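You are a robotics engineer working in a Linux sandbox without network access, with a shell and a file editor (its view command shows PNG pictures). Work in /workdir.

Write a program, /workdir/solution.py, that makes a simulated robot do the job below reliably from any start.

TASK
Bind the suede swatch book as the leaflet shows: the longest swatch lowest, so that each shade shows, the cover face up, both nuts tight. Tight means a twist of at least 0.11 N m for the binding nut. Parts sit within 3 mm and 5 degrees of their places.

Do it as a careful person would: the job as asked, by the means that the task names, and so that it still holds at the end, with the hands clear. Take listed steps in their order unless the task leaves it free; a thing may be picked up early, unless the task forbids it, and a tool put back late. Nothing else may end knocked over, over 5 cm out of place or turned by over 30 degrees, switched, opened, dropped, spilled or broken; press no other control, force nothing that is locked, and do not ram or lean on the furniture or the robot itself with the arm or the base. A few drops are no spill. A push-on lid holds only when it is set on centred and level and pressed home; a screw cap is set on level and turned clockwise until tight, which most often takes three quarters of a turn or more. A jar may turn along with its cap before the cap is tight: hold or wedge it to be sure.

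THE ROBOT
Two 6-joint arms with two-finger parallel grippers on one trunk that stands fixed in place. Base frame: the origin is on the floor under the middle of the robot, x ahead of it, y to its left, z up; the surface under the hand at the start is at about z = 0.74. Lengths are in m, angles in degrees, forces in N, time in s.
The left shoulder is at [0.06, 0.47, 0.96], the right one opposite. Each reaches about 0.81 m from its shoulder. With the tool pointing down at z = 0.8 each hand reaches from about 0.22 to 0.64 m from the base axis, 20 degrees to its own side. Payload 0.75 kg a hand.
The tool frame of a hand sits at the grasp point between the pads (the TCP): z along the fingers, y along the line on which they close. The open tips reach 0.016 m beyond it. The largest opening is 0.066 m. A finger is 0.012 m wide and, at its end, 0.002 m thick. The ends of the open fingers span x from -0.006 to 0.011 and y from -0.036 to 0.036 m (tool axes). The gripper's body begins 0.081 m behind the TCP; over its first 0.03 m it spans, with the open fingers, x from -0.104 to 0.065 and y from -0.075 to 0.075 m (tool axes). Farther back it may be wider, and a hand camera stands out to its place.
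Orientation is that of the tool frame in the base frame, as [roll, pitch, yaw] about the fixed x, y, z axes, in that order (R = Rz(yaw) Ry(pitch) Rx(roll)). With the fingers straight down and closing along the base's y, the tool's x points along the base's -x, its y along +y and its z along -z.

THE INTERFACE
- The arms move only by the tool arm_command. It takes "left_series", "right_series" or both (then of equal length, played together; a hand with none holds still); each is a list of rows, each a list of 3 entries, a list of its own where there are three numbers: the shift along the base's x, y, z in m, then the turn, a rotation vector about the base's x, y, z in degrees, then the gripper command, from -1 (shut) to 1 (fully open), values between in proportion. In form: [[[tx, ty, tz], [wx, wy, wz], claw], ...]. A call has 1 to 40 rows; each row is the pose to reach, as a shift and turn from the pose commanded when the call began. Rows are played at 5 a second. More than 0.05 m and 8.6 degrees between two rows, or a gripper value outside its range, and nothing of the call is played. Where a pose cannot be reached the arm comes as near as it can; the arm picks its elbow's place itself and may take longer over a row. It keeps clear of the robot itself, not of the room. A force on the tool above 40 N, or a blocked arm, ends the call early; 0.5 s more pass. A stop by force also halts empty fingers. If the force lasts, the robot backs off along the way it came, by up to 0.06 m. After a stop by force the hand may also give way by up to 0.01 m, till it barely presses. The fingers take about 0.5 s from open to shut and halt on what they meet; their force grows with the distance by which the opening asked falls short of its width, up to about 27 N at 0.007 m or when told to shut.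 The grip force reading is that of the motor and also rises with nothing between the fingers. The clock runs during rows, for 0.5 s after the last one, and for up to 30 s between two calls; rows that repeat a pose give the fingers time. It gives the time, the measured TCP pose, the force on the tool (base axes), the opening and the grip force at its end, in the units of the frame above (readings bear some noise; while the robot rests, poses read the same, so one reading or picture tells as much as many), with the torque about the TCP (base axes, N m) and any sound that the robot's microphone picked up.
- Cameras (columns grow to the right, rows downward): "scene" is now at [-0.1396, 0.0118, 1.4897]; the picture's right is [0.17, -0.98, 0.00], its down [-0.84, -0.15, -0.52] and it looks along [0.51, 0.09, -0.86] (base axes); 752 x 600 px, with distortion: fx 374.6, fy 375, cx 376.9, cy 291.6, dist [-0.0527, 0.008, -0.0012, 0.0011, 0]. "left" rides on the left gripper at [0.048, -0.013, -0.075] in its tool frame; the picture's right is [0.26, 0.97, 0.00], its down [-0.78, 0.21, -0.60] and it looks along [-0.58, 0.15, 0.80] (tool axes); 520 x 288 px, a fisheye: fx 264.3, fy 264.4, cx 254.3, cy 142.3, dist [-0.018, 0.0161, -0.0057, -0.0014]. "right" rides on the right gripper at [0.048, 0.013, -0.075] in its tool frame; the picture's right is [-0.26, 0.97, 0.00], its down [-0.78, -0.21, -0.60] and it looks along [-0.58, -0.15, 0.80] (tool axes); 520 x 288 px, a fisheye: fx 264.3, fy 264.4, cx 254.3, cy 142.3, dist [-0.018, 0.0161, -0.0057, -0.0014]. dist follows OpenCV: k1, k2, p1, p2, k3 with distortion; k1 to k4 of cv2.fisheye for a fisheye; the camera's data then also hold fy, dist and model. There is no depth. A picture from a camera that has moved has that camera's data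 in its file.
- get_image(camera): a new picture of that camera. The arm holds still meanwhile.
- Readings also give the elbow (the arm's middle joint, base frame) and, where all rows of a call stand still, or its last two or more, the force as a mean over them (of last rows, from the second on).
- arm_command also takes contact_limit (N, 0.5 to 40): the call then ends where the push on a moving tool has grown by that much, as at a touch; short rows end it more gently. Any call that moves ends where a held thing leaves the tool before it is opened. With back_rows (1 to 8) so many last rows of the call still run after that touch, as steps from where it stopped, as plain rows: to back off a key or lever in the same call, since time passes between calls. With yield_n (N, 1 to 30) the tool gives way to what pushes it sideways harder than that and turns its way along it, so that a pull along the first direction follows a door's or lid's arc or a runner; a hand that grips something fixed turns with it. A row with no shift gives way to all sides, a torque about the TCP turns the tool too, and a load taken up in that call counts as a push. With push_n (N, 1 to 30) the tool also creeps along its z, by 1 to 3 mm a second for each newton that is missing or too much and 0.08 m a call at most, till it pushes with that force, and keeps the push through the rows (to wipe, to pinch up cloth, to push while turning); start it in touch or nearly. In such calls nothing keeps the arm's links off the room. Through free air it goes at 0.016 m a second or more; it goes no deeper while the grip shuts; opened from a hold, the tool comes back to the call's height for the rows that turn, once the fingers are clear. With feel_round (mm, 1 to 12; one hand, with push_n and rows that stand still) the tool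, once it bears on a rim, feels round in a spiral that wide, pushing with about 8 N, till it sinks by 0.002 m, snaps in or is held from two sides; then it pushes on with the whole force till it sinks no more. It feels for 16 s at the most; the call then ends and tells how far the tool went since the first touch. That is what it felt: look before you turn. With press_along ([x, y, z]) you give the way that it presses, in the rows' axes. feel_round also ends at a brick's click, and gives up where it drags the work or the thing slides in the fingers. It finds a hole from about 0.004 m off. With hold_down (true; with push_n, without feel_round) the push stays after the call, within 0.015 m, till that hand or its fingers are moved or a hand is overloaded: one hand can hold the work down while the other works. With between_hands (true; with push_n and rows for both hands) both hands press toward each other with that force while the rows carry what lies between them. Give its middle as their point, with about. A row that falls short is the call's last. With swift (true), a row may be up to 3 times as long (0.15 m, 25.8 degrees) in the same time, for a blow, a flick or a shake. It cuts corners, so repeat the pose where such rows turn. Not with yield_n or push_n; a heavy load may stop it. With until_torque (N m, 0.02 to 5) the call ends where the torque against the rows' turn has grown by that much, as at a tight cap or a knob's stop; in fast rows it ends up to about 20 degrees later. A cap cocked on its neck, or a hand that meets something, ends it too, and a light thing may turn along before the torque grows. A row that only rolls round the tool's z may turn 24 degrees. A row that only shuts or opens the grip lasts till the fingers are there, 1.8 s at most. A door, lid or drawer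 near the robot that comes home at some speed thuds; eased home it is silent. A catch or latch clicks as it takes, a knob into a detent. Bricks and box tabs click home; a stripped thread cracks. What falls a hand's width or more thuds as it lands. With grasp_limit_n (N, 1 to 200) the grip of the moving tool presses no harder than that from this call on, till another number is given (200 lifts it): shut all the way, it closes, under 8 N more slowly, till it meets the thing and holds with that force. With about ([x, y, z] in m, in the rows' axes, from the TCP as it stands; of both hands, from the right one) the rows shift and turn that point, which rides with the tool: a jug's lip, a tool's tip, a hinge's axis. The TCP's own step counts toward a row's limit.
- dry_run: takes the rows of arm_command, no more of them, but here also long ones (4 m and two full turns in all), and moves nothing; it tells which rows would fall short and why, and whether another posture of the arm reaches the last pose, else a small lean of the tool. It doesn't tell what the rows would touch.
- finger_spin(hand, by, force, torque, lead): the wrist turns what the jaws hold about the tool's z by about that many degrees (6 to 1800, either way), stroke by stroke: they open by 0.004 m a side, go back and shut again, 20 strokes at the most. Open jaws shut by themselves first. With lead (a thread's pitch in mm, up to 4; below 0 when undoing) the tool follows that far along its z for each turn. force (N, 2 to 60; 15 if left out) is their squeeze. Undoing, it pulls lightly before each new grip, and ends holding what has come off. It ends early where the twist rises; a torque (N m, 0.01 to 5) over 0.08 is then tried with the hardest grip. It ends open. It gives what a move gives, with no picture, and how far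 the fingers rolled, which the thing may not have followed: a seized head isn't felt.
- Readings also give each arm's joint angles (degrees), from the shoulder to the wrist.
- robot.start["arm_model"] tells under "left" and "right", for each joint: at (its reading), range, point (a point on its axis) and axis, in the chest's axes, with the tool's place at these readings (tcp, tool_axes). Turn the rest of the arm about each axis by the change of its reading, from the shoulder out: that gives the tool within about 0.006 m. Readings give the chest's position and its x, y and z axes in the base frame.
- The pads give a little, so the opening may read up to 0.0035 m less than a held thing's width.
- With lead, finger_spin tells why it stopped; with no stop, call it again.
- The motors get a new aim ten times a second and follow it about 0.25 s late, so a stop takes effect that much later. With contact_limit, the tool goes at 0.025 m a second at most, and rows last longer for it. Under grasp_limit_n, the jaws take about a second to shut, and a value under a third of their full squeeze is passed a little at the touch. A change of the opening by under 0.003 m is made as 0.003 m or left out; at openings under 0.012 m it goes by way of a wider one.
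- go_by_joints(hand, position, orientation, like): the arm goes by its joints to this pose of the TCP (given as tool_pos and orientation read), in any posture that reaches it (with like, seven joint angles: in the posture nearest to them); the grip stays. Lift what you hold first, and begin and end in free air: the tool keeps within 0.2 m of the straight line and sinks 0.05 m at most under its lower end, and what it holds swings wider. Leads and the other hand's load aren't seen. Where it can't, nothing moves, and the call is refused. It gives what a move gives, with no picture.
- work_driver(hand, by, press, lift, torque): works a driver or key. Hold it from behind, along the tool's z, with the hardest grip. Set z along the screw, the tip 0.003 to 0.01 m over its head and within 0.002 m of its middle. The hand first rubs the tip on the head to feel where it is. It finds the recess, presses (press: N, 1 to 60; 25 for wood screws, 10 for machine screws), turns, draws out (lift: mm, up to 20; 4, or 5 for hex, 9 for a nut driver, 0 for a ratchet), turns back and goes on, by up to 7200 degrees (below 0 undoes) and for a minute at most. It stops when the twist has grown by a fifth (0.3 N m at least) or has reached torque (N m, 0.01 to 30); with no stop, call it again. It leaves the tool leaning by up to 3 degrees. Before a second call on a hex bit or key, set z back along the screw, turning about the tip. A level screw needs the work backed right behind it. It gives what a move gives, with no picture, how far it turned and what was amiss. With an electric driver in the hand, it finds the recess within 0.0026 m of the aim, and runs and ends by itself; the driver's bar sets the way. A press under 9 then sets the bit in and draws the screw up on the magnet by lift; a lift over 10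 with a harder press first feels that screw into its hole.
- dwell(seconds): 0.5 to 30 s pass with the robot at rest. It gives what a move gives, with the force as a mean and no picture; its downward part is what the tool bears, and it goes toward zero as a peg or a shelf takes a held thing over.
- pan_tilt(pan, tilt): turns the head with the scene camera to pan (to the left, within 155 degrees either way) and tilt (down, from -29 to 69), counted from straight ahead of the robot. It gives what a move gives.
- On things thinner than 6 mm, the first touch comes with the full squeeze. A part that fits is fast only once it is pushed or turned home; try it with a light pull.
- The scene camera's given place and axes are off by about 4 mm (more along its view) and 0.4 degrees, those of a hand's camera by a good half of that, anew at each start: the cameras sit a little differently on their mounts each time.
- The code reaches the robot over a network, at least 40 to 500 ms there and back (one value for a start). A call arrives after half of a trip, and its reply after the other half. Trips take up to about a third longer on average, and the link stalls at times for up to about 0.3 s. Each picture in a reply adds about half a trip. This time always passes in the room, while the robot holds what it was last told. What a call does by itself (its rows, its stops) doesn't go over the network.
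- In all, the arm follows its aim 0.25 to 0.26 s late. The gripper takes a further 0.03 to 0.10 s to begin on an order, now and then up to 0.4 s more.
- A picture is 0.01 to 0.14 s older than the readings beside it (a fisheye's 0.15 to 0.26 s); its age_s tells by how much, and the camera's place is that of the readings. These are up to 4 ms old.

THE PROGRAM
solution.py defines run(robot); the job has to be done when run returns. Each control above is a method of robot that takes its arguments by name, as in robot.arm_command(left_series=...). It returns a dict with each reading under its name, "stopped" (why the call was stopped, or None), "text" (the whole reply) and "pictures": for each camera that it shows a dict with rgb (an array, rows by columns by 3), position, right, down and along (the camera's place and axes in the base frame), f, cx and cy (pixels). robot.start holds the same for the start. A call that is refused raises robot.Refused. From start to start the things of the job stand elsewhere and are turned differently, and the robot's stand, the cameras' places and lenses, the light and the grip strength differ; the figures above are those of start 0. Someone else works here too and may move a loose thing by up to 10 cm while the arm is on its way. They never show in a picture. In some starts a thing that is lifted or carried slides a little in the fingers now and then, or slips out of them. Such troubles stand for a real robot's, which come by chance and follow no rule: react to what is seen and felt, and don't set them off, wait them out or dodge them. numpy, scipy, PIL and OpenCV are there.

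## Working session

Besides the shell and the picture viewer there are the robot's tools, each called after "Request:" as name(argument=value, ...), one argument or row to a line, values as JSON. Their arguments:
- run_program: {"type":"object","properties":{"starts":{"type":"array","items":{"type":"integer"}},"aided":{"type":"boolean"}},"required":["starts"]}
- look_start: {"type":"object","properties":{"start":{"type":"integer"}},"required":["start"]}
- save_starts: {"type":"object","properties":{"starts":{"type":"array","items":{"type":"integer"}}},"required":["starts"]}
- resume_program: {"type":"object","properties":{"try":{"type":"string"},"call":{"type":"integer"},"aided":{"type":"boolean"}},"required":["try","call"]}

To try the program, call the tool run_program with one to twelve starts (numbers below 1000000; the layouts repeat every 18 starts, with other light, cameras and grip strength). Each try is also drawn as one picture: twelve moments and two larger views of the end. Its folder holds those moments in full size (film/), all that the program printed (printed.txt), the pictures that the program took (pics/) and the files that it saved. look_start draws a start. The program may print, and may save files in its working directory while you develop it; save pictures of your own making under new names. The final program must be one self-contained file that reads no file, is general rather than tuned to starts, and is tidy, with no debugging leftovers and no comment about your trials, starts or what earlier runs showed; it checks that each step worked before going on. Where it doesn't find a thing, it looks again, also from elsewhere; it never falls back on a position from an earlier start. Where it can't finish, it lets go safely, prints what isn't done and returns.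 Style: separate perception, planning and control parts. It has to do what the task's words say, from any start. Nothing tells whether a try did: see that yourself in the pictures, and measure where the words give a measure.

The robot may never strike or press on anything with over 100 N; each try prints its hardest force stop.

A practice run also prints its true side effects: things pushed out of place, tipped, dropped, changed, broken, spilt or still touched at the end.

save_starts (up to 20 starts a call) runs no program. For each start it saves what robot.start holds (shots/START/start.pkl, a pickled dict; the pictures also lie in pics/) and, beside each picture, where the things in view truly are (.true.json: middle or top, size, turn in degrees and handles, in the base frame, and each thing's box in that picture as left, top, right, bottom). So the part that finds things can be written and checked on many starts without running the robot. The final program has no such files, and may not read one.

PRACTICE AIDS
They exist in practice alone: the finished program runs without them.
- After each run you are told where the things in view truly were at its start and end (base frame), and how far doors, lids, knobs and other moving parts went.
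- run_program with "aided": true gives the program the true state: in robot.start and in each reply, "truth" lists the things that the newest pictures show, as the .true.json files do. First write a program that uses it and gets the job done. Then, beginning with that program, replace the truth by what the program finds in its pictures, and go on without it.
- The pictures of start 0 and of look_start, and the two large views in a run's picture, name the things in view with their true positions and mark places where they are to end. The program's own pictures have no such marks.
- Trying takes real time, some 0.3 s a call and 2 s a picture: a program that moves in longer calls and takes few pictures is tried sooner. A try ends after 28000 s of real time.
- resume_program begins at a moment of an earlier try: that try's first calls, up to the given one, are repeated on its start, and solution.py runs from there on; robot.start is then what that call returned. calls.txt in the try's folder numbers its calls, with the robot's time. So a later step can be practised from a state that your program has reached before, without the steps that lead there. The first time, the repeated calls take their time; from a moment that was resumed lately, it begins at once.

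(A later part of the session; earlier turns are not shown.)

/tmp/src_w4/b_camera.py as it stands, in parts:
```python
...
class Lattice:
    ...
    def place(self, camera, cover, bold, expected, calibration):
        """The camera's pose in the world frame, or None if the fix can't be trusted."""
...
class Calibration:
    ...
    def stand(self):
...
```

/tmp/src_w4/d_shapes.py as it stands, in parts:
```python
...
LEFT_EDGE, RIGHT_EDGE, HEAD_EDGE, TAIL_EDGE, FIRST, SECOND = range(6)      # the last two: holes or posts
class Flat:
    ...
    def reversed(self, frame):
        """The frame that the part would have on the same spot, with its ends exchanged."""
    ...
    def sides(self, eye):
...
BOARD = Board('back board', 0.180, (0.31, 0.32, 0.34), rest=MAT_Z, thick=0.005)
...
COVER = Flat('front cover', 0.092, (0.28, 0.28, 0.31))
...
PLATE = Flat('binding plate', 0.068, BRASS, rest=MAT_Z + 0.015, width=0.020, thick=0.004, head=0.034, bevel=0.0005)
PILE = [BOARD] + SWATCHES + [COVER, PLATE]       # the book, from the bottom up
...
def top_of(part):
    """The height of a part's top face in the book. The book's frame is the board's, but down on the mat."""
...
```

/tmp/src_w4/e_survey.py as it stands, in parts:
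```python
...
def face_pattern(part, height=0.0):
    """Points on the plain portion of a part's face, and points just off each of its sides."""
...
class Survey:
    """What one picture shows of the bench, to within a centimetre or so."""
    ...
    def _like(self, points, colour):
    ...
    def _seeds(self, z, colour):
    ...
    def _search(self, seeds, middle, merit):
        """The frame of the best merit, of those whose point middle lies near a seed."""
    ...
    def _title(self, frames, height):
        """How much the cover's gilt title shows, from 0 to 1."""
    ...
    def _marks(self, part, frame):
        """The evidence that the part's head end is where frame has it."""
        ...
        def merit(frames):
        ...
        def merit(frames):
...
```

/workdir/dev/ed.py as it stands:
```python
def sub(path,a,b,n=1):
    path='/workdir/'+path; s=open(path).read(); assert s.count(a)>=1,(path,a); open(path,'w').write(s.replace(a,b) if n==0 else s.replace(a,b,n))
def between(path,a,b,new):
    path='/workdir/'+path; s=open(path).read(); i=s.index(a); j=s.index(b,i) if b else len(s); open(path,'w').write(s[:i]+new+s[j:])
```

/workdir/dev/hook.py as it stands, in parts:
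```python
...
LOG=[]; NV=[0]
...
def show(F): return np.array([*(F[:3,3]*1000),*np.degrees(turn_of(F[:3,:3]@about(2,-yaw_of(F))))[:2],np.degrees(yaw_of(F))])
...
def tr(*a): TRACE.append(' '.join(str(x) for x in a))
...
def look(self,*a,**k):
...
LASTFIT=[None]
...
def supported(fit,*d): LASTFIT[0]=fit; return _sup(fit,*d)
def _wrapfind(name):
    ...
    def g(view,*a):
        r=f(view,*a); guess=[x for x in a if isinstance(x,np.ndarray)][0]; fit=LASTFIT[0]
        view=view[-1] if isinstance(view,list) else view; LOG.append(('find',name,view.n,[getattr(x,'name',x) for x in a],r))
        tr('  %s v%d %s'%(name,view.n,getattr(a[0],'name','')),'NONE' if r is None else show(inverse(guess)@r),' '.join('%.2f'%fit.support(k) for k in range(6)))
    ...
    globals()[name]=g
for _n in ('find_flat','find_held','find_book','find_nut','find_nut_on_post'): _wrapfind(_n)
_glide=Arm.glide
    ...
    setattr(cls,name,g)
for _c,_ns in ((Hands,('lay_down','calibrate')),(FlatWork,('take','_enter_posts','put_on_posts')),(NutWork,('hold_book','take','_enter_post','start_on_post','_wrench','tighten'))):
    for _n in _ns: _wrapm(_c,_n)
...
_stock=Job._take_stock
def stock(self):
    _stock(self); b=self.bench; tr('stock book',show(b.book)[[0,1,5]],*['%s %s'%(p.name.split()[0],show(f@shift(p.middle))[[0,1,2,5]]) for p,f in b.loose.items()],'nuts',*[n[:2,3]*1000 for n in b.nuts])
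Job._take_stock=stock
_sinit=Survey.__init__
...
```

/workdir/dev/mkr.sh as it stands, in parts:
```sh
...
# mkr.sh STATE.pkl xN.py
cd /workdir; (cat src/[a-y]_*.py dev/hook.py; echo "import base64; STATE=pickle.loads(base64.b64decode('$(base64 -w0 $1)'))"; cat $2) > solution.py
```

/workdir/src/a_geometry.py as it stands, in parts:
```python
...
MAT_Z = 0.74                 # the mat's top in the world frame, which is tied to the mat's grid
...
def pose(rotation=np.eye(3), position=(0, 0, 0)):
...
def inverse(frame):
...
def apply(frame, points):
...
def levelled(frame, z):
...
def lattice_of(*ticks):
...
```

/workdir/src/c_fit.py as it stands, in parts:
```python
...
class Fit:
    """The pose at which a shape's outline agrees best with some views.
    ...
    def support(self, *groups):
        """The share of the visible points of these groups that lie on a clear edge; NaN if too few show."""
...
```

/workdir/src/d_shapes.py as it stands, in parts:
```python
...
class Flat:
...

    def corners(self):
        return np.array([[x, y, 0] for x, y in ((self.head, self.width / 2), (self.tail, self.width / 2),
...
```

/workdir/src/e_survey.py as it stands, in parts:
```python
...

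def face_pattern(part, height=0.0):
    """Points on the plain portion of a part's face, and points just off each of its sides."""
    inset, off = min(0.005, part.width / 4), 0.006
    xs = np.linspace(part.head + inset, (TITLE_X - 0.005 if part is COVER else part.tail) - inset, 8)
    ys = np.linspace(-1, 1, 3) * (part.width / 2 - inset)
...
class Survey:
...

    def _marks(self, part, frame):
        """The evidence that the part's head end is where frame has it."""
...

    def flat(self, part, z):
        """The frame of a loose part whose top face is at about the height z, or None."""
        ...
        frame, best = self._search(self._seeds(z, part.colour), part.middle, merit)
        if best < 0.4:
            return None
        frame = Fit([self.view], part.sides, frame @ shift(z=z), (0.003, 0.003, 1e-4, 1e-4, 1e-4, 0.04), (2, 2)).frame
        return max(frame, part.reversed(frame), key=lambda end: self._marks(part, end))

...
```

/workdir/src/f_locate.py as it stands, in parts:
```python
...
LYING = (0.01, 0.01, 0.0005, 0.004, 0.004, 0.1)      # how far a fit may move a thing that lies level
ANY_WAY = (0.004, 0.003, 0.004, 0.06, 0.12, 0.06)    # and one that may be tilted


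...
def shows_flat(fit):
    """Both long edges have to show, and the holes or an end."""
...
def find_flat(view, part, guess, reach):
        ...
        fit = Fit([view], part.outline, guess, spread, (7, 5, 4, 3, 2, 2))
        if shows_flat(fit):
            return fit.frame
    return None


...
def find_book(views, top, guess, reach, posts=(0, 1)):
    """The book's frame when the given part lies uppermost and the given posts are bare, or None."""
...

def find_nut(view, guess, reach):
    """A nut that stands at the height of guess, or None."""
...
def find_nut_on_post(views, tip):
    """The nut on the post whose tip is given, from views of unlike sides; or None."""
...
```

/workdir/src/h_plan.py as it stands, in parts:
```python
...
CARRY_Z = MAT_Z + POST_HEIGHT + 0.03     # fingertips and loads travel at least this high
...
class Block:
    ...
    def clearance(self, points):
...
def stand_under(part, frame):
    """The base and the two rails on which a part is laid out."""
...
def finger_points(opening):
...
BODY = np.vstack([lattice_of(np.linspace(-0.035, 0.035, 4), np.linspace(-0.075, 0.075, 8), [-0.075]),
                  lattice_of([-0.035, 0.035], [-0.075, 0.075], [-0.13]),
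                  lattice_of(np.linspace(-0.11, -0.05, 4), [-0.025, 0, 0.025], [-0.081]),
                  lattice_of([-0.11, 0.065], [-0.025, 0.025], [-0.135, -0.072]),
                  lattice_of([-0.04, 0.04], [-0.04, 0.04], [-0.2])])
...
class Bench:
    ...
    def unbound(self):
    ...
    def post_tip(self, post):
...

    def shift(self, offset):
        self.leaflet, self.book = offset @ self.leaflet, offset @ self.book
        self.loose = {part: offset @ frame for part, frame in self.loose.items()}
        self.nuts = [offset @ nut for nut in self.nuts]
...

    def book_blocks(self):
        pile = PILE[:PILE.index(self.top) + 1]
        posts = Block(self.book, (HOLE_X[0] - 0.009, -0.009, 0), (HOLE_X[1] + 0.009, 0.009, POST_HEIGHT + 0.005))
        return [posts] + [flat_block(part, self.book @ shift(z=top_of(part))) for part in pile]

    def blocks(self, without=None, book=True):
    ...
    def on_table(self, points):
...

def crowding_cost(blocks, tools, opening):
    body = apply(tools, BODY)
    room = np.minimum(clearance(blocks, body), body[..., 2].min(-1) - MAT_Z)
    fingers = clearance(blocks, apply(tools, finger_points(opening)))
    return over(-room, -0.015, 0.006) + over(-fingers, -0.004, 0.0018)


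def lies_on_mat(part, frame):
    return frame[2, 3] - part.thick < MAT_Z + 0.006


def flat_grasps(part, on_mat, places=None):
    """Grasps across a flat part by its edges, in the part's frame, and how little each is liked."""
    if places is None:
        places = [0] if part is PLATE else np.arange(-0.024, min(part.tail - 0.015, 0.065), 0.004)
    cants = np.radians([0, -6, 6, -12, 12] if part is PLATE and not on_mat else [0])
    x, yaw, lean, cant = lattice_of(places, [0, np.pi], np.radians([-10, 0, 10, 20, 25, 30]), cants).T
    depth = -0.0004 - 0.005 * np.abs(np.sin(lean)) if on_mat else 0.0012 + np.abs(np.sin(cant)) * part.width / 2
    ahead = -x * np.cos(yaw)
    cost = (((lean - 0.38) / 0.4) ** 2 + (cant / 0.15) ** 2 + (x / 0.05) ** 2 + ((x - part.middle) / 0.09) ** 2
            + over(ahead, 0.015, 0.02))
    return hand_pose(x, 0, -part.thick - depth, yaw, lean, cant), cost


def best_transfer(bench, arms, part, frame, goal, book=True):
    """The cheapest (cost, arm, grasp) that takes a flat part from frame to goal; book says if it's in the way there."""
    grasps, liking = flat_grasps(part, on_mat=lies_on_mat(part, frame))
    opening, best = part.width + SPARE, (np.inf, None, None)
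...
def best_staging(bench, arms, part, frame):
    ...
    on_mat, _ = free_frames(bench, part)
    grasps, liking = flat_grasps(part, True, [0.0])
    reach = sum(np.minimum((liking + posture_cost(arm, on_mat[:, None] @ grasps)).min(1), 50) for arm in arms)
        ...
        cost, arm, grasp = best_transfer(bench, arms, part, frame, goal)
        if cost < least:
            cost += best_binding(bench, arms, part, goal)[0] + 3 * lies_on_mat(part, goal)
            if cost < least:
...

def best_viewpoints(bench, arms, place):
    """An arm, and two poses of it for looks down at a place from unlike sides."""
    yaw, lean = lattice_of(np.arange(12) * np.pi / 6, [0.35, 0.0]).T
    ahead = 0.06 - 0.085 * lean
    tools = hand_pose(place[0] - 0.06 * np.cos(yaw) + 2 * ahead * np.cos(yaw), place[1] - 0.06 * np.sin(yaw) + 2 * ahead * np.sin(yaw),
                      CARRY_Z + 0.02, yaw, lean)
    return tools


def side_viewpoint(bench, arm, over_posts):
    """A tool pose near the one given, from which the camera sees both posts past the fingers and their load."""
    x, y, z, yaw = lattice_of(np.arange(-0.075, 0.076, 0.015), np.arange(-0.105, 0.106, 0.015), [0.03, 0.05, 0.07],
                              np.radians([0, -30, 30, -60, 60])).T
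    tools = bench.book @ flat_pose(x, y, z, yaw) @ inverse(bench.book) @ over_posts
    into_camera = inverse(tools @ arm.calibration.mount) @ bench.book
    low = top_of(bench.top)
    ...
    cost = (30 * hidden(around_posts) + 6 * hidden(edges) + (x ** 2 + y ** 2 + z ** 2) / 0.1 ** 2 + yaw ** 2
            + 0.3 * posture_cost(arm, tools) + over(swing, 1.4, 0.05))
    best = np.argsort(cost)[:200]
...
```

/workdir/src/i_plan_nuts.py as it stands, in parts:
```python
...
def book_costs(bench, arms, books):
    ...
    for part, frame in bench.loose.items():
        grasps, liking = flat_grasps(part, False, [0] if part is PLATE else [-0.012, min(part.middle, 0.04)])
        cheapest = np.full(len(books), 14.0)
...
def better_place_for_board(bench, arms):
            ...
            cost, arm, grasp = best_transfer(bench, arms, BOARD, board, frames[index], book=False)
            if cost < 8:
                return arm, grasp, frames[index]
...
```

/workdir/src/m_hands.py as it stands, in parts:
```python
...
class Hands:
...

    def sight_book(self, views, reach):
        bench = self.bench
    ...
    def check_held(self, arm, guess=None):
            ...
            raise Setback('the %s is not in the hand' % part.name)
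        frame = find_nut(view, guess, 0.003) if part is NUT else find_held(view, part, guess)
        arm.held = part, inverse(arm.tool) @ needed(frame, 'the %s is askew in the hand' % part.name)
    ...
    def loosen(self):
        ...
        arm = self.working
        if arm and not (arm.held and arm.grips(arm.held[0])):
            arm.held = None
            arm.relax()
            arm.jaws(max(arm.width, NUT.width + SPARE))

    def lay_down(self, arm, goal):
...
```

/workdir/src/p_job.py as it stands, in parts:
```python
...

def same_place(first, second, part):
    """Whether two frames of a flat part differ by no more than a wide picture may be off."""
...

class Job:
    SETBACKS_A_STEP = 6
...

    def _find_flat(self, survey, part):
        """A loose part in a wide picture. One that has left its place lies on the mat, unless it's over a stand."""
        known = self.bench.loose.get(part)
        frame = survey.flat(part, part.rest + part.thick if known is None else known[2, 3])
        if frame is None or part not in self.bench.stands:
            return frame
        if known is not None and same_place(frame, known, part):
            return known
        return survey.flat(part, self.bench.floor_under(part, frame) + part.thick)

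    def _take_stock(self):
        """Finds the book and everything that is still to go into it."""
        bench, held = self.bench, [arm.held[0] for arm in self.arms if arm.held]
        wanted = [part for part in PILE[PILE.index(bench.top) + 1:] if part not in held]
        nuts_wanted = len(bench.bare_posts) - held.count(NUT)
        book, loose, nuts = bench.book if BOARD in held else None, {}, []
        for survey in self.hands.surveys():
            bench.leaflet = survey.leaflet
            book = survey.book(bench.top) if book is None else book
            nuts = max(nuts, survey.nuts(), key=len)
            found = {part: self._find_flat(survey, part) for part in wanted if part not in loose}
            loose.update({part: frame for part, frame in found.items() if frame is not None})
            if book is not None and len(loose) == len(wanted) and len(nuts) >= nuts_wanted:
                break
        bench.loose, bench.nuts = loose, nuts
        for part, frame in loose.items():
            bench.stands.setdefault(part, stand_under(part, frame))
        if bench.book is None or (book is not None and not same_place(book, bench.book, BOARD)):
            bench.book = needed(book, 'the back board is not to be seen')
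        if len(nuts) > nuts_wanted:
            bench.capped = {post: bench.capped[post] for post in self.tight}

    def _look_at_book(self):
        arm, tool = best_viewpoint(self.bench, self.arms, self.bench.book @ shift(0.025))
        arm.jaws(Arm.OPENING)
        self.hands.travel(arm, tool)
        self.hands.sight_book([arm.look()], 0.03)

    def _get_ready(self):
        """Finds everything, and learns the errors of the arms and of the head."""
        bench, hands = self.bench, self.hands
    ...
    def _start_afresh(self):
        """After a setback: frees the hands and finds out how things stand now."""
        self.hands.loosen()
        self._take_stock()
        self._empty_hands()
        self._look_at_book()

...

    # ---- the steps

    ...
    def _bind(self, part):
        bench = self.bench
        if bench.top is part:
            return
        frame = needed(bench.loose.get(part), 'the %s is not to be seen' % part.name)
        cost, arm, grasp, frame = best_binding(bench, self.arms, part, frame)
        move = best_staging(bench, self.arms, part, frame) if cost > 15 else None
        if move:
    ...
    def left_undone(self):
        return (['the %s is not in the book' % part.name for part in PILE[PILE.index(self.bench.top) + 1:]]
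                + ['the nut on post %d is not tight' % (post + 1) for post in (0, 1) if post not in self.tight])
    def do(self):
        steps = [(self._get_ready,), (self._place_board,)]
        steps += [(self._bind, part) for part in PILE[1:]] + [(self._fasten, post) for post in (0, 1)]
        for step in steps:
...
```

```bash
cd /workdir/dev; python - <<'EOF'
from ed import *
between('src/h_plan.py','def best_viewpoints(','def side_viewpoint(','''def best_viewpoints(bench, arms, place):
    """An arm, and two poses of it for looks down at a place from unlike sides."""
    yaw, lean = lattice_of(np.arange(12) * np.pi / 6, [0.35, 0.0]).T
    off = 0.067 - 0.09 * lean
    tools = hand_pose(place[0] + off * np.cos(yaw), place[1] + off * np.sin(yaw), CARRY_Z + 0.02, yaw, lean)
    eyes = (tools @ arms[0].calibration.mount)[:, :3, 3]
    alike = over(-np.linalg.norm(eyes - eyes[:, None], axis=2), -0.07, 0.015)
    single = crowding_cost(bench.blocks(), tools, Arm.OPENING) + (lean == 0)
    costs = np.array([posture_cost(arm, tools) + single for arm in arms])
    pairs = 1.01 * costs[:, :, None] + costs[:, None, :] + alike
    arm, first, second = np.unravel_index(np.argmin(pairs), pairs.shape)
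    return arms[arm], tools[[first, second]]


''')
sub('src/h_plan.py','''            + 0.3 * posture_cost(arm, tools) + over(swing, 1.4, 0.05))''','''            + 0.3 * posture_cost(arm, tools) + over(swing, 1.4, 0.05) + 3 * ~bench.on_table(tools[:, :3, 3]))''')
sub('src/h_plan.py','''        if cost < least:
            best, least = joints, cost''','''        cost += 3 * bool(arm.held) * np.mean(~bench.on_table(tools[:, :3, 3]))
        if cost < least:
            best, least = joints, cost''')
between('src/h_plan.py','def crowding_cost(','def best_transfer(','''def crowding_cost(blocks, tools, opening):
    body, fingers = apply(tools, BODY), apply(tools, finger_points(opening))
    room = np.minimum(clearance(blocks, body), body[..., 2].min(-1) - MAT_Z)
    return (over(-room, -0.015, 0.006) + over(-clearance(blocks, fingers), -0.004, 0.0018)
            + over(-fingers[..., 2].min(-1), -MAT_Z, 0.0004))


def flat_grasps(part, places=None, shallow=(0, 1)):
    """Grasps across a flat part by its edges, in the part's frame, and how little each is liked.

    The fingertips of a shallow grasp stay clear of what the part lies on.
    """
    if places is None:
        places = [0] if part is PLATE else np.arange(-0.024, min(part.tail - 0.015, 0.065), 0.004)
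    cants = np.radians([0, -6, 6, -12, 12] if part is PLATE else [0])
    x, yaw, lean, cant, shallow = lattice_of(places, [0, np.pi], np.radians([-10, 0, 10, 20, 25, 30]), cants, shallow).T
    skew = np.abs(np.sin(cant)) * part.width / 2
    depth = np.where(shallow, -0.0004 - 0.005 * np.abs(np.sin(lean)) - skew, 0.0012 + 0.4 * skew)
    ahead = -x * np.cos(yaw)
    cost = (((lean - 0.38) / 0.4) ** 2 + (cant / 0.15) ** 2 + (x / 0.05) ** 2 + ((x - part.middle) / 0.09) ** 2
            + over(ahead, 0.015, 0.02) + shallow * (3 + 1e5 * skew))
    return hand_pose(x, 0, -part.thick - depth, yaw, lean, cant), cost


''')
sub('src/h_plan.py',"flat_grasps(part, on_mat=lies_on_mat(part, frame))","flat_grasps(part)")
sub('src/h_plan.py',"flat_grasps(part, True, [0.0])","flat_grasps(part, [0.0], [1])")
sub('src/h_plan.py',"best_binding(bench, arms, part, goal)[0] + 3 * lies_on_mat(part, goal)","best_binding(bench, arms, part, goal)[0]")
sub('src/i_plan_nuts.py',"flat_grasps(part, False, [0] if part is PLATE else [-0.012, min(part.middle, 0.04)])","flat_grasps(part, [0] if part is PLATE else [-0.012, min(part.middle, 0.04)], [0])")
sub('src/i_plan_nuts.py',"            if cost < 8:","            if cost < 11:")
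# perception
sub('src/d_shapes.py','''    def corners(self):''','''    def apart(self, first, second):
        """How far apart the part's corners are in two frames, whichever way round it lies."""
        corners = apply(first, self.corners())
        return min(np.linalg.norm(apply(end, self.corners()) - corners, axis=1).max() for end in (second, self.reversed(second)))

    def corners(self):''')
sub('src/e_survey.py','''def face_pattern(part, height=0.0):
    """Points on the plain portion of a part's face, and points just off each of its sides."""
    inset, off = min(0.005, part.width / 4), 0.006
''','''def face_pattern(part, height=0.0, off=0.006):
    """Points on the plain portion of a part's face, and points just off each of its sides."""
    inset = min(off, 0.005)
''')
sub('src/e_survey.py','def _marks(self','def marks(self'); sub('src/e_survey.py','self._marks(','self.marks(')
between('src/e_survey.py','    def flat(self, part, z):','        if best < 0.4:','''    def merit(self, part, frames, z=0.0, off=0.006):
        """How well the part's colour fills its outline in each of the frames, raised by z, and no more than that."""
        face, around = face_pattern(part, z, off)
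        outside = np.array([self._like(apply(frames, side), part.colour).mean(1) for side in around])
        inside = self._like(apply(frames, face), part.colour).mean(1)
        if part is COVER:
            inside *= 0.5 + 0.5 * self._title(frames, z)
        return inside - 0.4 * outside.max(0) - 0.6 * outside.mean(0)

    def flat(self, part, z):
        """The frame of a loose part whose top face is at about the height z, or None."""
        frame, best = self._search(self._seeds(z, part.colour), part.middle, lambda frames: self.merit(part, frames, z))
''')
sub('src/f_locate.py','''        if shows_flat(fit):
            return fit.frame
    return None
''','''        if shows_flat(fit) and (not reach or supported(fit, (0.12, FIRST, SECOND))):
            return fit.frame
    return None


def find_astray(surveys, part, guess):
    """A flat part near guess that may lie at any height and aslant, from surveys of unlike sides; or None."""
    random, middle = np.random.default_rng(0), shift(part.middle)
    frames = levelled(guess @ middle, MAT_Z + 0.022)[None]
    for scale, off in zip(0.7 ** np.arange(9), np.repeat([0.006, 0.004, 0.002], 3)):
        steps = random.normal(size=(4000, 6)) * [0.015, 0.015, 0.014, 0.2, 0.2, 0.15] * scale
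        frames = frames[random.integers(len(frames), size=4000)] @ pose(Rotation.from_rotvec(steps[:, 3:]).as_matrix(), steps[:, :3])
        merits = np.mean([survey.merit(part, end, off=off) for survey in surveys
                          for end in (frames @ inverse(middle), part.reversed(frames @ inverse(middle)))], 0)
        frames = frames[np.argsort(-merits)[:40]]
    views = [survey.view for survey in surveys]
    frame = Fit(views, part.sides, frames[0] @ inverse(middle), ASLANT).frame
    frame = max(frame, part.reversed(frame), key=lambda end: sum(survey.marks(part, end) for survey in surveys))
    fit = Fit(views, part.outline, frame, ASLANT, (4, 3, 2, 2))
    return fit.frame if merits.max() > 0.25 and shows_flat(fit) else None
''')
sub('src/f_locate.py','''# and one that may be tilted
''','''# one that may be tilted
ASLANT = (0.004, 0.004, 0.004, 0.15, 0.1, 0.06)      # and one that has fallen
''')
sub('src/f_locate.py','''def find_nut(view''','''def lies_in_book(view, part, book):
    """Whether a part that has been let go on the posts lies level and right down."""
    seat = book @ shift(z=top_of(part))
    fit = Fit([view], part.sides, seat, (0.001, 0.001, 0.003, 0.01, 0.05, 0.02))
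    return supported(fit, (0.3, LEFT_EDGE, RIGHT_EDGE)) and part.apart(fit.frame, seat) < 0.0035


def find_nut(view''')
# hands
between('src/m_hands.py','    def sight_book(','    def sight_book(','''    def close_views(self, place):
        """Two pictures of a place by an open hand, from unlike sides."""
        arm, tools = best_viewpoints(self.bench, self.arms, place)
        arm.jaws(Arm.OPENING)
        views = []
        for tool in tools:
            self.travel(arm, tool)
            views.append(arm.look())
        return views

''')
sub('src/m_hands.py','''        frame = find_nut(view, guess, 0.003) if''','''        guess = shift(*-apply(inverse(arm.tool), guess[:3, 3])[1] * arm.tool[:3, 1]) @ guess
        frame = find_nut(view, guess, 0.003) if''')
sub('src/m_hands.py','''        if arm and not (arm.held and arm.grips(arm.held[0])):
            arm.held = None
''','''        if arm and not (arm.held and arm.grips(arm.held[0])):
            if arm.held and arm.held[0] in self.bench.unbound:
                self.bench.note(arm.held[0], levelled(arm.tool @ arm.held[1], arm.held[0].rest))
            arm.held = None
''')
between('src/p_job.py','def same_place(','class Job:','''ROUGHLY = 0.016              # how far off a wide picture may place a thing


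''')
between('src/p_job.py','    def _find_flat(','    # ---- the steps','''    def _find_flat(self, survey, part):
        """A loose part in a wide picture. One that has left its place lies on the mat, unless it's over a stand."""
        known = self.bench.loose.get(part)
        frame = survey.flat(part, part.rest + part.thick if known is None else known[2, 3])
        if frame is None or part not in self.bench.stands:
            return frame
        if known is not None and part.apart(frame, known) < ROUGHLY:
            return known
        return survey.flat(part, self.bench.floor_under(part, frame) + part.thick)

    def _take_stock(self):
        """Finds everything that is still to go into the book; gives the book's frame too, if it's seen."""
        bench, book, loose, nuts = self.bench, None, {}, []
        for survey in self.hands.surveys():
            bench.leaflet = survey.leaflet
            book = survey.book(bench.top) if book is None else book
            nuts = max(nuts, survey.nuts(), key=len)
            found = {part: self._find_flat(survey, part) for part in bench.unbound if part not in loose}
            loose.update({part: frame for part, frame in found.items() if frame is not None})
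            bench.loose.update(loose)
            bench.nuts = nuts
            if book is not None and len(loose) == len(bench.unbound) and len(nuts) >= len(bench.bare_posts):
                break
        for part, frame in loose.items():
            bench.stands.setdefault(part, stand_under(part, frame))
        return book

    def _examine(self, part):
        """Takes a close look at a loose part, which may lie aslant, or be in the book after all."""
        bench = self.bench
        views = self.hands.close_views(apply(bench.loose[part], [part.middle, 0, 0]))
        frame = find_astray([Survey(view, bench.leaflet) for view in views], part, bench.loose[part])
        if frame is not None:
            bench.loose[part] = frame
            near = part.apart(frame, bench.book @ shift(z=top_of(part))) < ROUGHLY
            book = find_book(views, part, bench.book, 0.012) if near else None
            if book is not None and part.apart(frame, book @ shift(z=top_of(part))) < 0.003:
                bench.add_to_book(part, book)

    def _look_at_book(self, guess):
        """Sees just where the book is, and which of its posts have nuts on; says whether it was found."""
        bench, closed = self.bench, self.bench.top is PLATE
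        views = self.hands.close_views(apply(guess, [0.02, 0, 0]))
        book = find_book(views, bench.top, guess, 0.03, () if closed else (0, 1))
        if book is not None:
            bench.book = book
        if book is not None and closed:
            nuts = {post: find_nut_on_post(views, bench.post_tip(post)) for post in (0, 1) if post not in self.tight}
            bench.capped = {post: NUT_SEAT for post in self.tight}
            bench.capped.update({post: nut[2, 3] - MAT_Z for post, nut in nuts.items() if nut is not None})
        return book is not None

    def _get_ready(self):
        """Finds everything, and learns the errors of the arms and of the head."""
        bench, hands = self.bench, self.hands
        bench.book = from_head = needed(self._take_stock(), 'the back board is not to be seen')
        for arm in self.arms[::-1]:
            hands.calibrate(arm)
        if not self._look_at_book(from_head):
            raise Setback('the back board is not where it seemed to be')
        error = (bench.book - from_head) @ [BOARD.middle, 0, 0, 1]
        hands.head_error = shift(*error[:2])
        bench.shift_all_but_book(hands.head_error)
        self.ready = True

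    def _start_afresh(self):
        """After a setback: frees the hands and finds out how things stand now."""
        bench = self.bench
        self._empty_hands()
        seen = self._take_stock()
        if bench.unbound and bench.unbound[0] in bench.loose:
            self._examine(bench.unbound[0])
        if seen is None or BOARD.apart(seen, bench.book) < ROUGHLY or not self._look_at_book(seen):
            self._look_at_book(bench.book)

    def _empty_hands(self):
        self.hands.loosen()
        for arm in self.arms:
            if arm.held:
                self.hands.lay_down(arm, needed(best_set_down(self.bench, self.arms, arm), 'there is no free place'))

''')
sub('src/p_job.py','''        if bench.top is part:
            return
''','''        if bench.top is part:
            return
        if bench.top is BOARD:
            self._place_board()
''')
sub('src/p_job.py','''        self.hands.loosen()
        self._empty_hands()
        self.hands.park()''','''        self._empty_hands()
        self.hands.park()''')
sub('src/p_job.py',"for part in PILE[PILE.index(self.bench.top) + 1:]]","for part in self.bench.unbound]")
sub('src/p_job.py',"steps = [(self._get_ready,), (self._place_board,)]\n        steps += [","steps = [(self._get_ready,)] + [")
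sub('src/h_plan.py','''    def shift(self, offset):
        self.leaflet, self.book = offset @ self.leaflet, offset @ self.book
''','''    def shift_all_but_book(self, offset):
        self.leaflet = offset @ self.leaflet
''')
sub('dev/hook.py','''    _stock(self); b=self.bench; tr('stock book',show(b.book)[[0,1,5]],''','''    r=_stock(self); b=self.bench; tr('stock book',None if r is None else show(r)[[0,1,5]],''')
sub('dev/hook.py','''for n in b.nuts])
''','''for n in b.nuts]); return r
''')
sub('dev/hook.py',"view=view[-1] if isinstance(view,list) else view; LOG","view=view[-1] if isinstance(view,list) else view; view=getattr(view,'view',view); LOG")
sub('dev/hook.py',"'find_nut','find_nut_on_post'): _wrapfind(_n)","""'find_nut','find_nut_on_post','find_astray'): _wrapfind(_n)
_lib=lies_in_book
def lies_in_book(view,part,book):
    r=_lib(view,part,book); f=LASTFIT[0]; tr('  lies_in_book',r,show(inverse(book@shift(z=top_of(part)))@f.frame),'%.2f'%f.support(0,1)); return r
_wig=Arm.wiggle
def wiggle(self,a): _wig(self,a); tr('    wiggle F',self.force)
Arm.wiggle=wiggle""")
sub('dev/hook.py',"('take','_enter_posts','put_on_posts')","('take','_enter_posts','put_on_posts','_work_down')")
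EOF
cd ..; grep -n "lies_on_mat\|best_viewpoint(\|same_place" src/*.py; sed -n 1,40p dev/t28.py
```

```text
from lib import *
import time
class FA:
    def __init__(s,S,side):
        s.side=side; s.kin=Kinematics(S['arm_model'][side],np.array(S['chest position'])); s.calibration=Calibration(s.kin,np.eye(4)); s.held=None; s.width=.06
def setup(n):
    S=pickle.load(open(f'/workdir/shots/{n}/start.pkl','rb')); TT=json.load(open(f'/workdir/shots/{n}/pics/000_scene.true.json'))['things']; T={t['name']:t for t in TT}
    arms=[FA(S,s) for s in ('left','right')]; b=Bench(); b.book=shift(z=-.005)@tframe(T['back board'],BOARD)
    t=T.get('swatch book leaflet',{'centre':[.672,.102],'yaw':-88}); b.leaflet=flat_pose(*t['centre'][:2],.74,np.radians(t['yaw']+90))@shift(-.068)
    b.loose={p:tframe(T[p.name],p) for p in PILE[1:]}; b.stands={p:stand_under(p,f) for p,f in b.loose.items()}
    b.nuts=[shift(*t['centre'][:2],.74) for t in TT if t['name']=='binding nut']
    return b,arms
def desc(g):
    tip=apply(g,TIP); return '%d/%s%d%s'%(round(tip[0]*1000),'h' if g[0,0]<0 else 't',round(np.degrees(np.arcsin(g[2,0]))),'c' if abs(g[2,1])>.01 else '')
def report(b,arms):
    out=[]; loose=dict(b.loose)
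    for p in PILE[1:]:
        c,a,g,f=best_binding(b,arms,p,b.loose[p]); out.append('%s%.0f:%s'%(a.side[0].upper(),c,desc(g)) if a else '---'); del b.loose[p]; b.top=p
    b.loose=loose; b.top=BOARD
    return ' '.join('%-13s'%o for o in out)+' nuts %s'%np.array([min(upright_cost(a,apply(b.book,[x,0,.046])) for a in arms) for x in HOLE_X])
if __name__=='__main__':
  for n in range(18):
    b,arms=setup(n); t0=time.time(); print('%2d'%n,report(b,arms),'%.1fs'%(time.time()-t0)); t0=time.time()
    m=better_place_for_board(b,arms)
    if m: old=show(b.book)[[0,1,5]]; b.book=m[2]@shift(z=-.005); print(' >',report(b,arms),old.round(),show(b.book)[[0,1,5]].round(),m[0].side,'%.1fs'%(time.time()-t0))
```

```bash
cd /workdir/dev; python - <<'EOF'
from ed import *
sub('src/h_plan.py','''        cost += 3 * bool(arm.held) * np.mean(~bench.on_table(tools[:, :3, 3]))
''','''        if arm.held:
            cost += 3 * np.mean(~bench.on_table(tools[:, :3, 3]))
''')
sub('src/h_plan.py','''    def book_blocks(self):
''','''    def book_blocks(self):
        """The posts first, then the pile."""
        if self.book is None:
            return []
''')
sub('dev/t28.py','s.held=None;','s.held=None; s.shunned=[];')
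EOF
head -12 lib.py | cut -c1-200; python t28.py 2>&1 | cut -c1-200; cat t35.py | head -20
```

```text
import glob,pickle,sys,json
for f in sorted(glob.glob('/workdir/src/[a-y]_*.py')): exec(compile(open(f).read(),f,'exec'))
np.set_printoptions(precision=2,suppress=True,linewidth=220,sign=' ',floatmode='fixed')
rp=lambda r,s: pose(Rotation.from_euler('xyz',r[s+'_orientation'],degrees=True).as_matrix(),r[s+'_tool_pos'])
def mkview(d):
    v=View.__new__(View); v.__dict__.update(d); v.smooth=cv2.GaussianBlur(v.rgb.astype(np.float32),(0,0),0.6); return v
def views(path):
    return [(mkview(e[2]),)+tuple(e[3:])+(e[1],) for e in pickle.load(open(path,'rb')) if e[0]=='view']
def sheet(ims,cols,path='/tmp/a.png',labels=None):
    ims=[np.ascontiguousarray(i[:,:,::-1]) for i in ims]
    for k,i in enumerate(ims): cv2.putText(i,str(labels[k] if labels is not None else k),(4,14),0,0.5,(0,255,255),1)
    ims+=[ims[0]*0]*(-len(ims)%cols)
 0 ---           L1:-8/h20     ---           L1:-16/h20    L1:-20/h20    ---           L1:4/h20      ---           L2:0/h20      nuts [ 4.77  0.83] 0.3s
 > R2:4/h25      L0:-4/h20     L1:-4/t25     L0:20/t10     L0:-20/h20    R1:16/h25     L0:4/h20      R2:12/h25     L2:0/h20      nuts [ 0.00  0.00] [ 440.00   55.00  144.00] [ 342.00  100.00 -105.00] 
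 1 R3:-16/t10    L1:-4/h30     R1:-12/t20    L1:20/h25     L1:16/h30     R10:8/t10     L1:12/h30     R1:0/t25      L5:0/h30      nuts [ 5.28  3.47] 0.5s
 > R1:8/t10      L1:-4/h30     R1:-4/t10     L2:20/h25     L1:16/h30     R5:64/t10     L1:16/h30     R0:4/t10      L5:0/h30      nuts [ 0.00  0.68] [ 433.00   11.00   76.00] [366.00 -56.00  75.00] lef
 2 L3:-20/t25    L0:-4/h20     L1:-4/t20     L1:-20/h20    L0:16/h20     R4:28/h30     L0:4/h20      L1:4/t30      L0:0/h20      nuts [ 0.00  0.00] 0.8s
 3 R3:4/h30      L1:-4/h10     L2:-8/t20     L0:20/t10     L1:-16/h10    R7:16/h30     L0:4/t10      R2:16/h30     L2:0/t20      nuts [ 0.00  0.02] 0.7s
 4 L5:-12/t25    L1:36/t25     L2:-8/t10     L0:24/t20     L3:16/h10     ---           L0:16/t20     R2:0/t25      L3:0/t10c     nuts [ 0.00  0.00] 0.6s
 > R3:4/h25      L0:-4/h20     L2:-8/t10     L0:-16/h20    L2:16/h10     R1:20/h25     L0:4/h20      L2:0/t25      L2:0/h20      nuts [ 0.00  0.00] [ 331.00  100.00  100.00] [ 342.00  124.00 -105.00] 
 5 R12:60/h30    L1:-4/h20     L6:-20/h-10   L0:-16/h20    L1:-20/h25    R12:64/h30    L0:4/h20      R14:36/h30    L2:0/h20      nuts [ 0.00  0.00] 0.3s
 > R2:4/h30      L0:0/t20      L1:-4/t20     L0:24/t20     L0:20/t20     R2:20/h25     L0:8/t20      R2:16/h25     L2:0/t20      nuts [ 0.00  0.04] [326.00 126.00 -57.00] [ 390.00  100.00 -105.00] lef
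 6 R8:48/h30     L1:0/t25      L2:-16/t30    L1:24/t20     L1:16/h10     R9:64/t-10    L0:8/t20      ---           L5:0/t30      nuts [ 0.36  0.51] 0.6s
 > R1:-4/h10     L1:-4/h25     R1:28/t10     L2:-8/h20     L0:16/h20     R1:8/h10      L0:4/h25      R0:8/t10      L5:0/h30      nuts [ 0.00  0.01] [ 438.00  101.00 -128.00] [306.00 -56.00  75.00] lef
 7 ---           L1:0/h10      L5:-24/h-10   L1:-12/h10    L1:-20/h20    ---           L0:4/h10      ---           L1:0/h20      nuts [ 0.00  0.00] 0.3s
 > R1:4/h25      L0:-4/h20     R3:24/h20     L1:-12/h10    L1:-20/h20    R1:16/h25     L0:4/h20      R1:16/h25     L1:0/h20      nuts [ 0.00  0.00] [384.00 153.00 -50.00] [318.00 100.00 -90.00] left 3
 8 R3:36/h30     L0:-4/h25     R3:28/h30     L0:20/h20     L0:16/h25     R4:24/h30     L0:4/h25      R3:16/h30     L1:0/h20      nuts [ 1.07  0.41] 0.5s
 > R1:4/h30      L0:-4/h20     R2:24/h30     L0:-16/h20    L0:16/h10     R2:20/h30     L0:4/h10      R1:16/h30     L1:0/h20      nuts [ 0.00  0.00] [ 431.00   83.00 -159.00] [306.00 100.00 -75.00] lef
 9 ---           L0:-4/h20     L2:-8/t30     L1:-16/h20    L0:-20/h25    ---           L0:4/h20      ---           L1:0/h20      nuts [ 0.06  0.00] 0.5s
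 > R3:4/h30      L0:-4/h20     L1:-4/t30     L0:20/t10     L0:16/h20     R2:20/h25     L0:4/h20      R4:16/h25     L1:0/h20      nuts [ 0.00  0.00] [366.00 220.00 -88.00] [ 354.00  124.00 -105.00] lef
10 L3:-16/t25    L0:-4/h20     L1:-4/t10     L0:-16/h20    L0:16/h20     R17:64/h30    L0:4/h20      L2:0/t30      L0:0/h20      nuts [ 0.00  0.00] 0.8s
 > L2:-16/t30    L0:-4/h20     L1:-4/t20     L0:24/t20     L0:16/h20     R3:20/h30     L0:4/h20      L1:0/t25      L0:0/h20      nuts [ 0.00  0.00] [394.00 176.00 -86.00] [ 378.00  136.00 -105.00] lef
11 L2:-16/t30    L0:-4/h20     L1:32/t25     L0:24/t20     L0:16/h20     ---           L0:4/h20      L1:0/t30      L0:0/t20      nuts [ 0.00  0.00] 0.7s
 > L2:-8/t30     L0:-4/h20     L1:-4/t20     L0:20/h20     L0:16/h20     R3:20/h25     L0:4/h20      L2:0/t30      L0:0/h20      nuts [ 0.00  0.00] [ 343.00  109.00   55.00] [ 342.00  136.00 -105.00] 
12 ---           L0:-4/h20     L4:32/t25     L0:20/h20     L1:16/h25     ---           L0:4/h20      R7:0/t30      L1:0/h10      nuts [ 0.53  0.01] 0.6s
 > R1:4/h30      L1:-4/h20     R2:24/h30     L0:-16/h20    L1:-20/h25    R1:16/h30     L0:4/h10      R1:16/h30     L1:0/h10      nuts [ 0.00  0.00] [ 429.00  106.00   83.00] [306.00 100.00 -75.00] lef
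13 L2:-12/t25    L0:-4/h20     L1:-4/t10     L1:20/t10     L0:-20/h20    ---           L0:4/h20      L1:0/t30      L4:0/h10c     nuts [ 0.00  0.00] 0.7s
 > L1:-8/t25     L0:-4/h20     L0:-4/t20     L0:24/t20     L0:16/h20     ---           L0:4/h20      L0:0/t25      L4:0/h10c     nuts [ 0.00  0.00] [430.00 264.00 -84.00] [ 438.00  208.00 -105.00] lef
14 ---           L2:32/t0      L5:-4/t10     L1:20/t0      L3:24/t0      ---           L1:16/t0      ---           L4:0/t-10c    nuts [ 0.92  0.00] 0.2s
 > R1:0/h30      L0:-4/h20     R2:24/h30     L0:-16/h20    L1:16/h10     R2:20/h30     L0:4/h10      R1:16/h30     L1:0/h20      nuts [ 0.00  0.00] [ 401.00   79.00  132.00] [306.00 100.00 -75.00] lef
15 ---           L0:-4/h20     L2:36/t20     L0:-16/h20    L0:16/h20     ---           L0:4/h20      ---           L3:0/h10c     nuts [ 0.00  0.00] 0.3s
 > R4:36/h25     L0:-4/h20     L1:-4/t25     L0:20/h20     L0:16/h20     R3:24/h30     L0:4/h20      R4:16/h30     L3:0/h10c     nuts [ 0.00  0.00] [328.00 109.00  -2.00] [ 366.00  148.00 -105.00] lef
16 L1:8/t30      L0:0/t20      L1:-4/t10     L0:24/t20     L0:20/t25     ---           L0:8/t20      L0:0/t20      L0:0/t20      nuts [ 0.00  0.01] 0.9s
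 > L1:8/t30      L0:0/t20      L1:-4/t10     L0:20/h20     L0:20/t25     ---           L0:4/h20      L0:0/t20      L0:0/h20      nuts [ 0.03  0.02] [ 382.00  211.00   97.00] [ 378.00  244.00 -120.00] 
17 ---           L0:-4/h20     R3:-4/t25     L0:20/h20     L0:16/h25     ---           L0:4/h20      R3:0/t25      L3:0/h10c     nuts [ 1.36  0.37] 0.5s
 > R3:4/h30      L0:0/t25      L1:-4/t30     L0:24/t20     L1:20/t30     R2:20/h25     L0:8/t20      R2:16/h25     L3:0/t10c     nuts [ 0.00  0.05] [ 418.00   68.00   75.00] [ 390.00  100.00 -105.00] 
from t28 import *
for n in range(18):
    b,arms=setup(n); t0=time.time(); m=better_place_for_board(b,arms); t1=time.time()-t0
    if m: b.book=m[2]@shift(z=-.005)
    print('%2d'%n,report(b,arms)[:-22],show(b.book)[[0,1,5]].round().astype(int),'moved' if m else '','%.1fs'%t1)
    b.loose={}; b.top=PLATE; out=''
    for post in (0,1):
        t0=time.time(); h=best_hold(b,arms,post)
        if h.cost==np.inf: out+=' NOHOLD'; continue
        out+=' | %s c%.1f %d..%d lean%d'%(h.turner.side[0],h.cost,np.degrees(h.first),np.degrees(h.last),np.degrees(tilt_of(h.pose)))
        held=b.with_holder(h.blocks); c,nut=min(((best_nut_grasp(held,h.turner,n_)[0],n_) for n_ in b.nuts),key=lambda o:o[0])
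        out+=' nut(%d,%d) %.1f'%(*nut[:2,3]*1000,c)
        if c>6:
            c,a,g,goal=best_nut_staging(b,arms,h,nut)
            out+=' NOSTAGE' if a is None else ' >%s%.1f l%d (%d,%d)'%(a.side[0],c,np.degrees(np.arcsin(g[2,0])),*goal[:2,3]*1000)
        b.nuts=[x for x in b.nuts if x is not nut]; out+=' %.1fs'%(time.time()-t0)
    print('     ',out)
```

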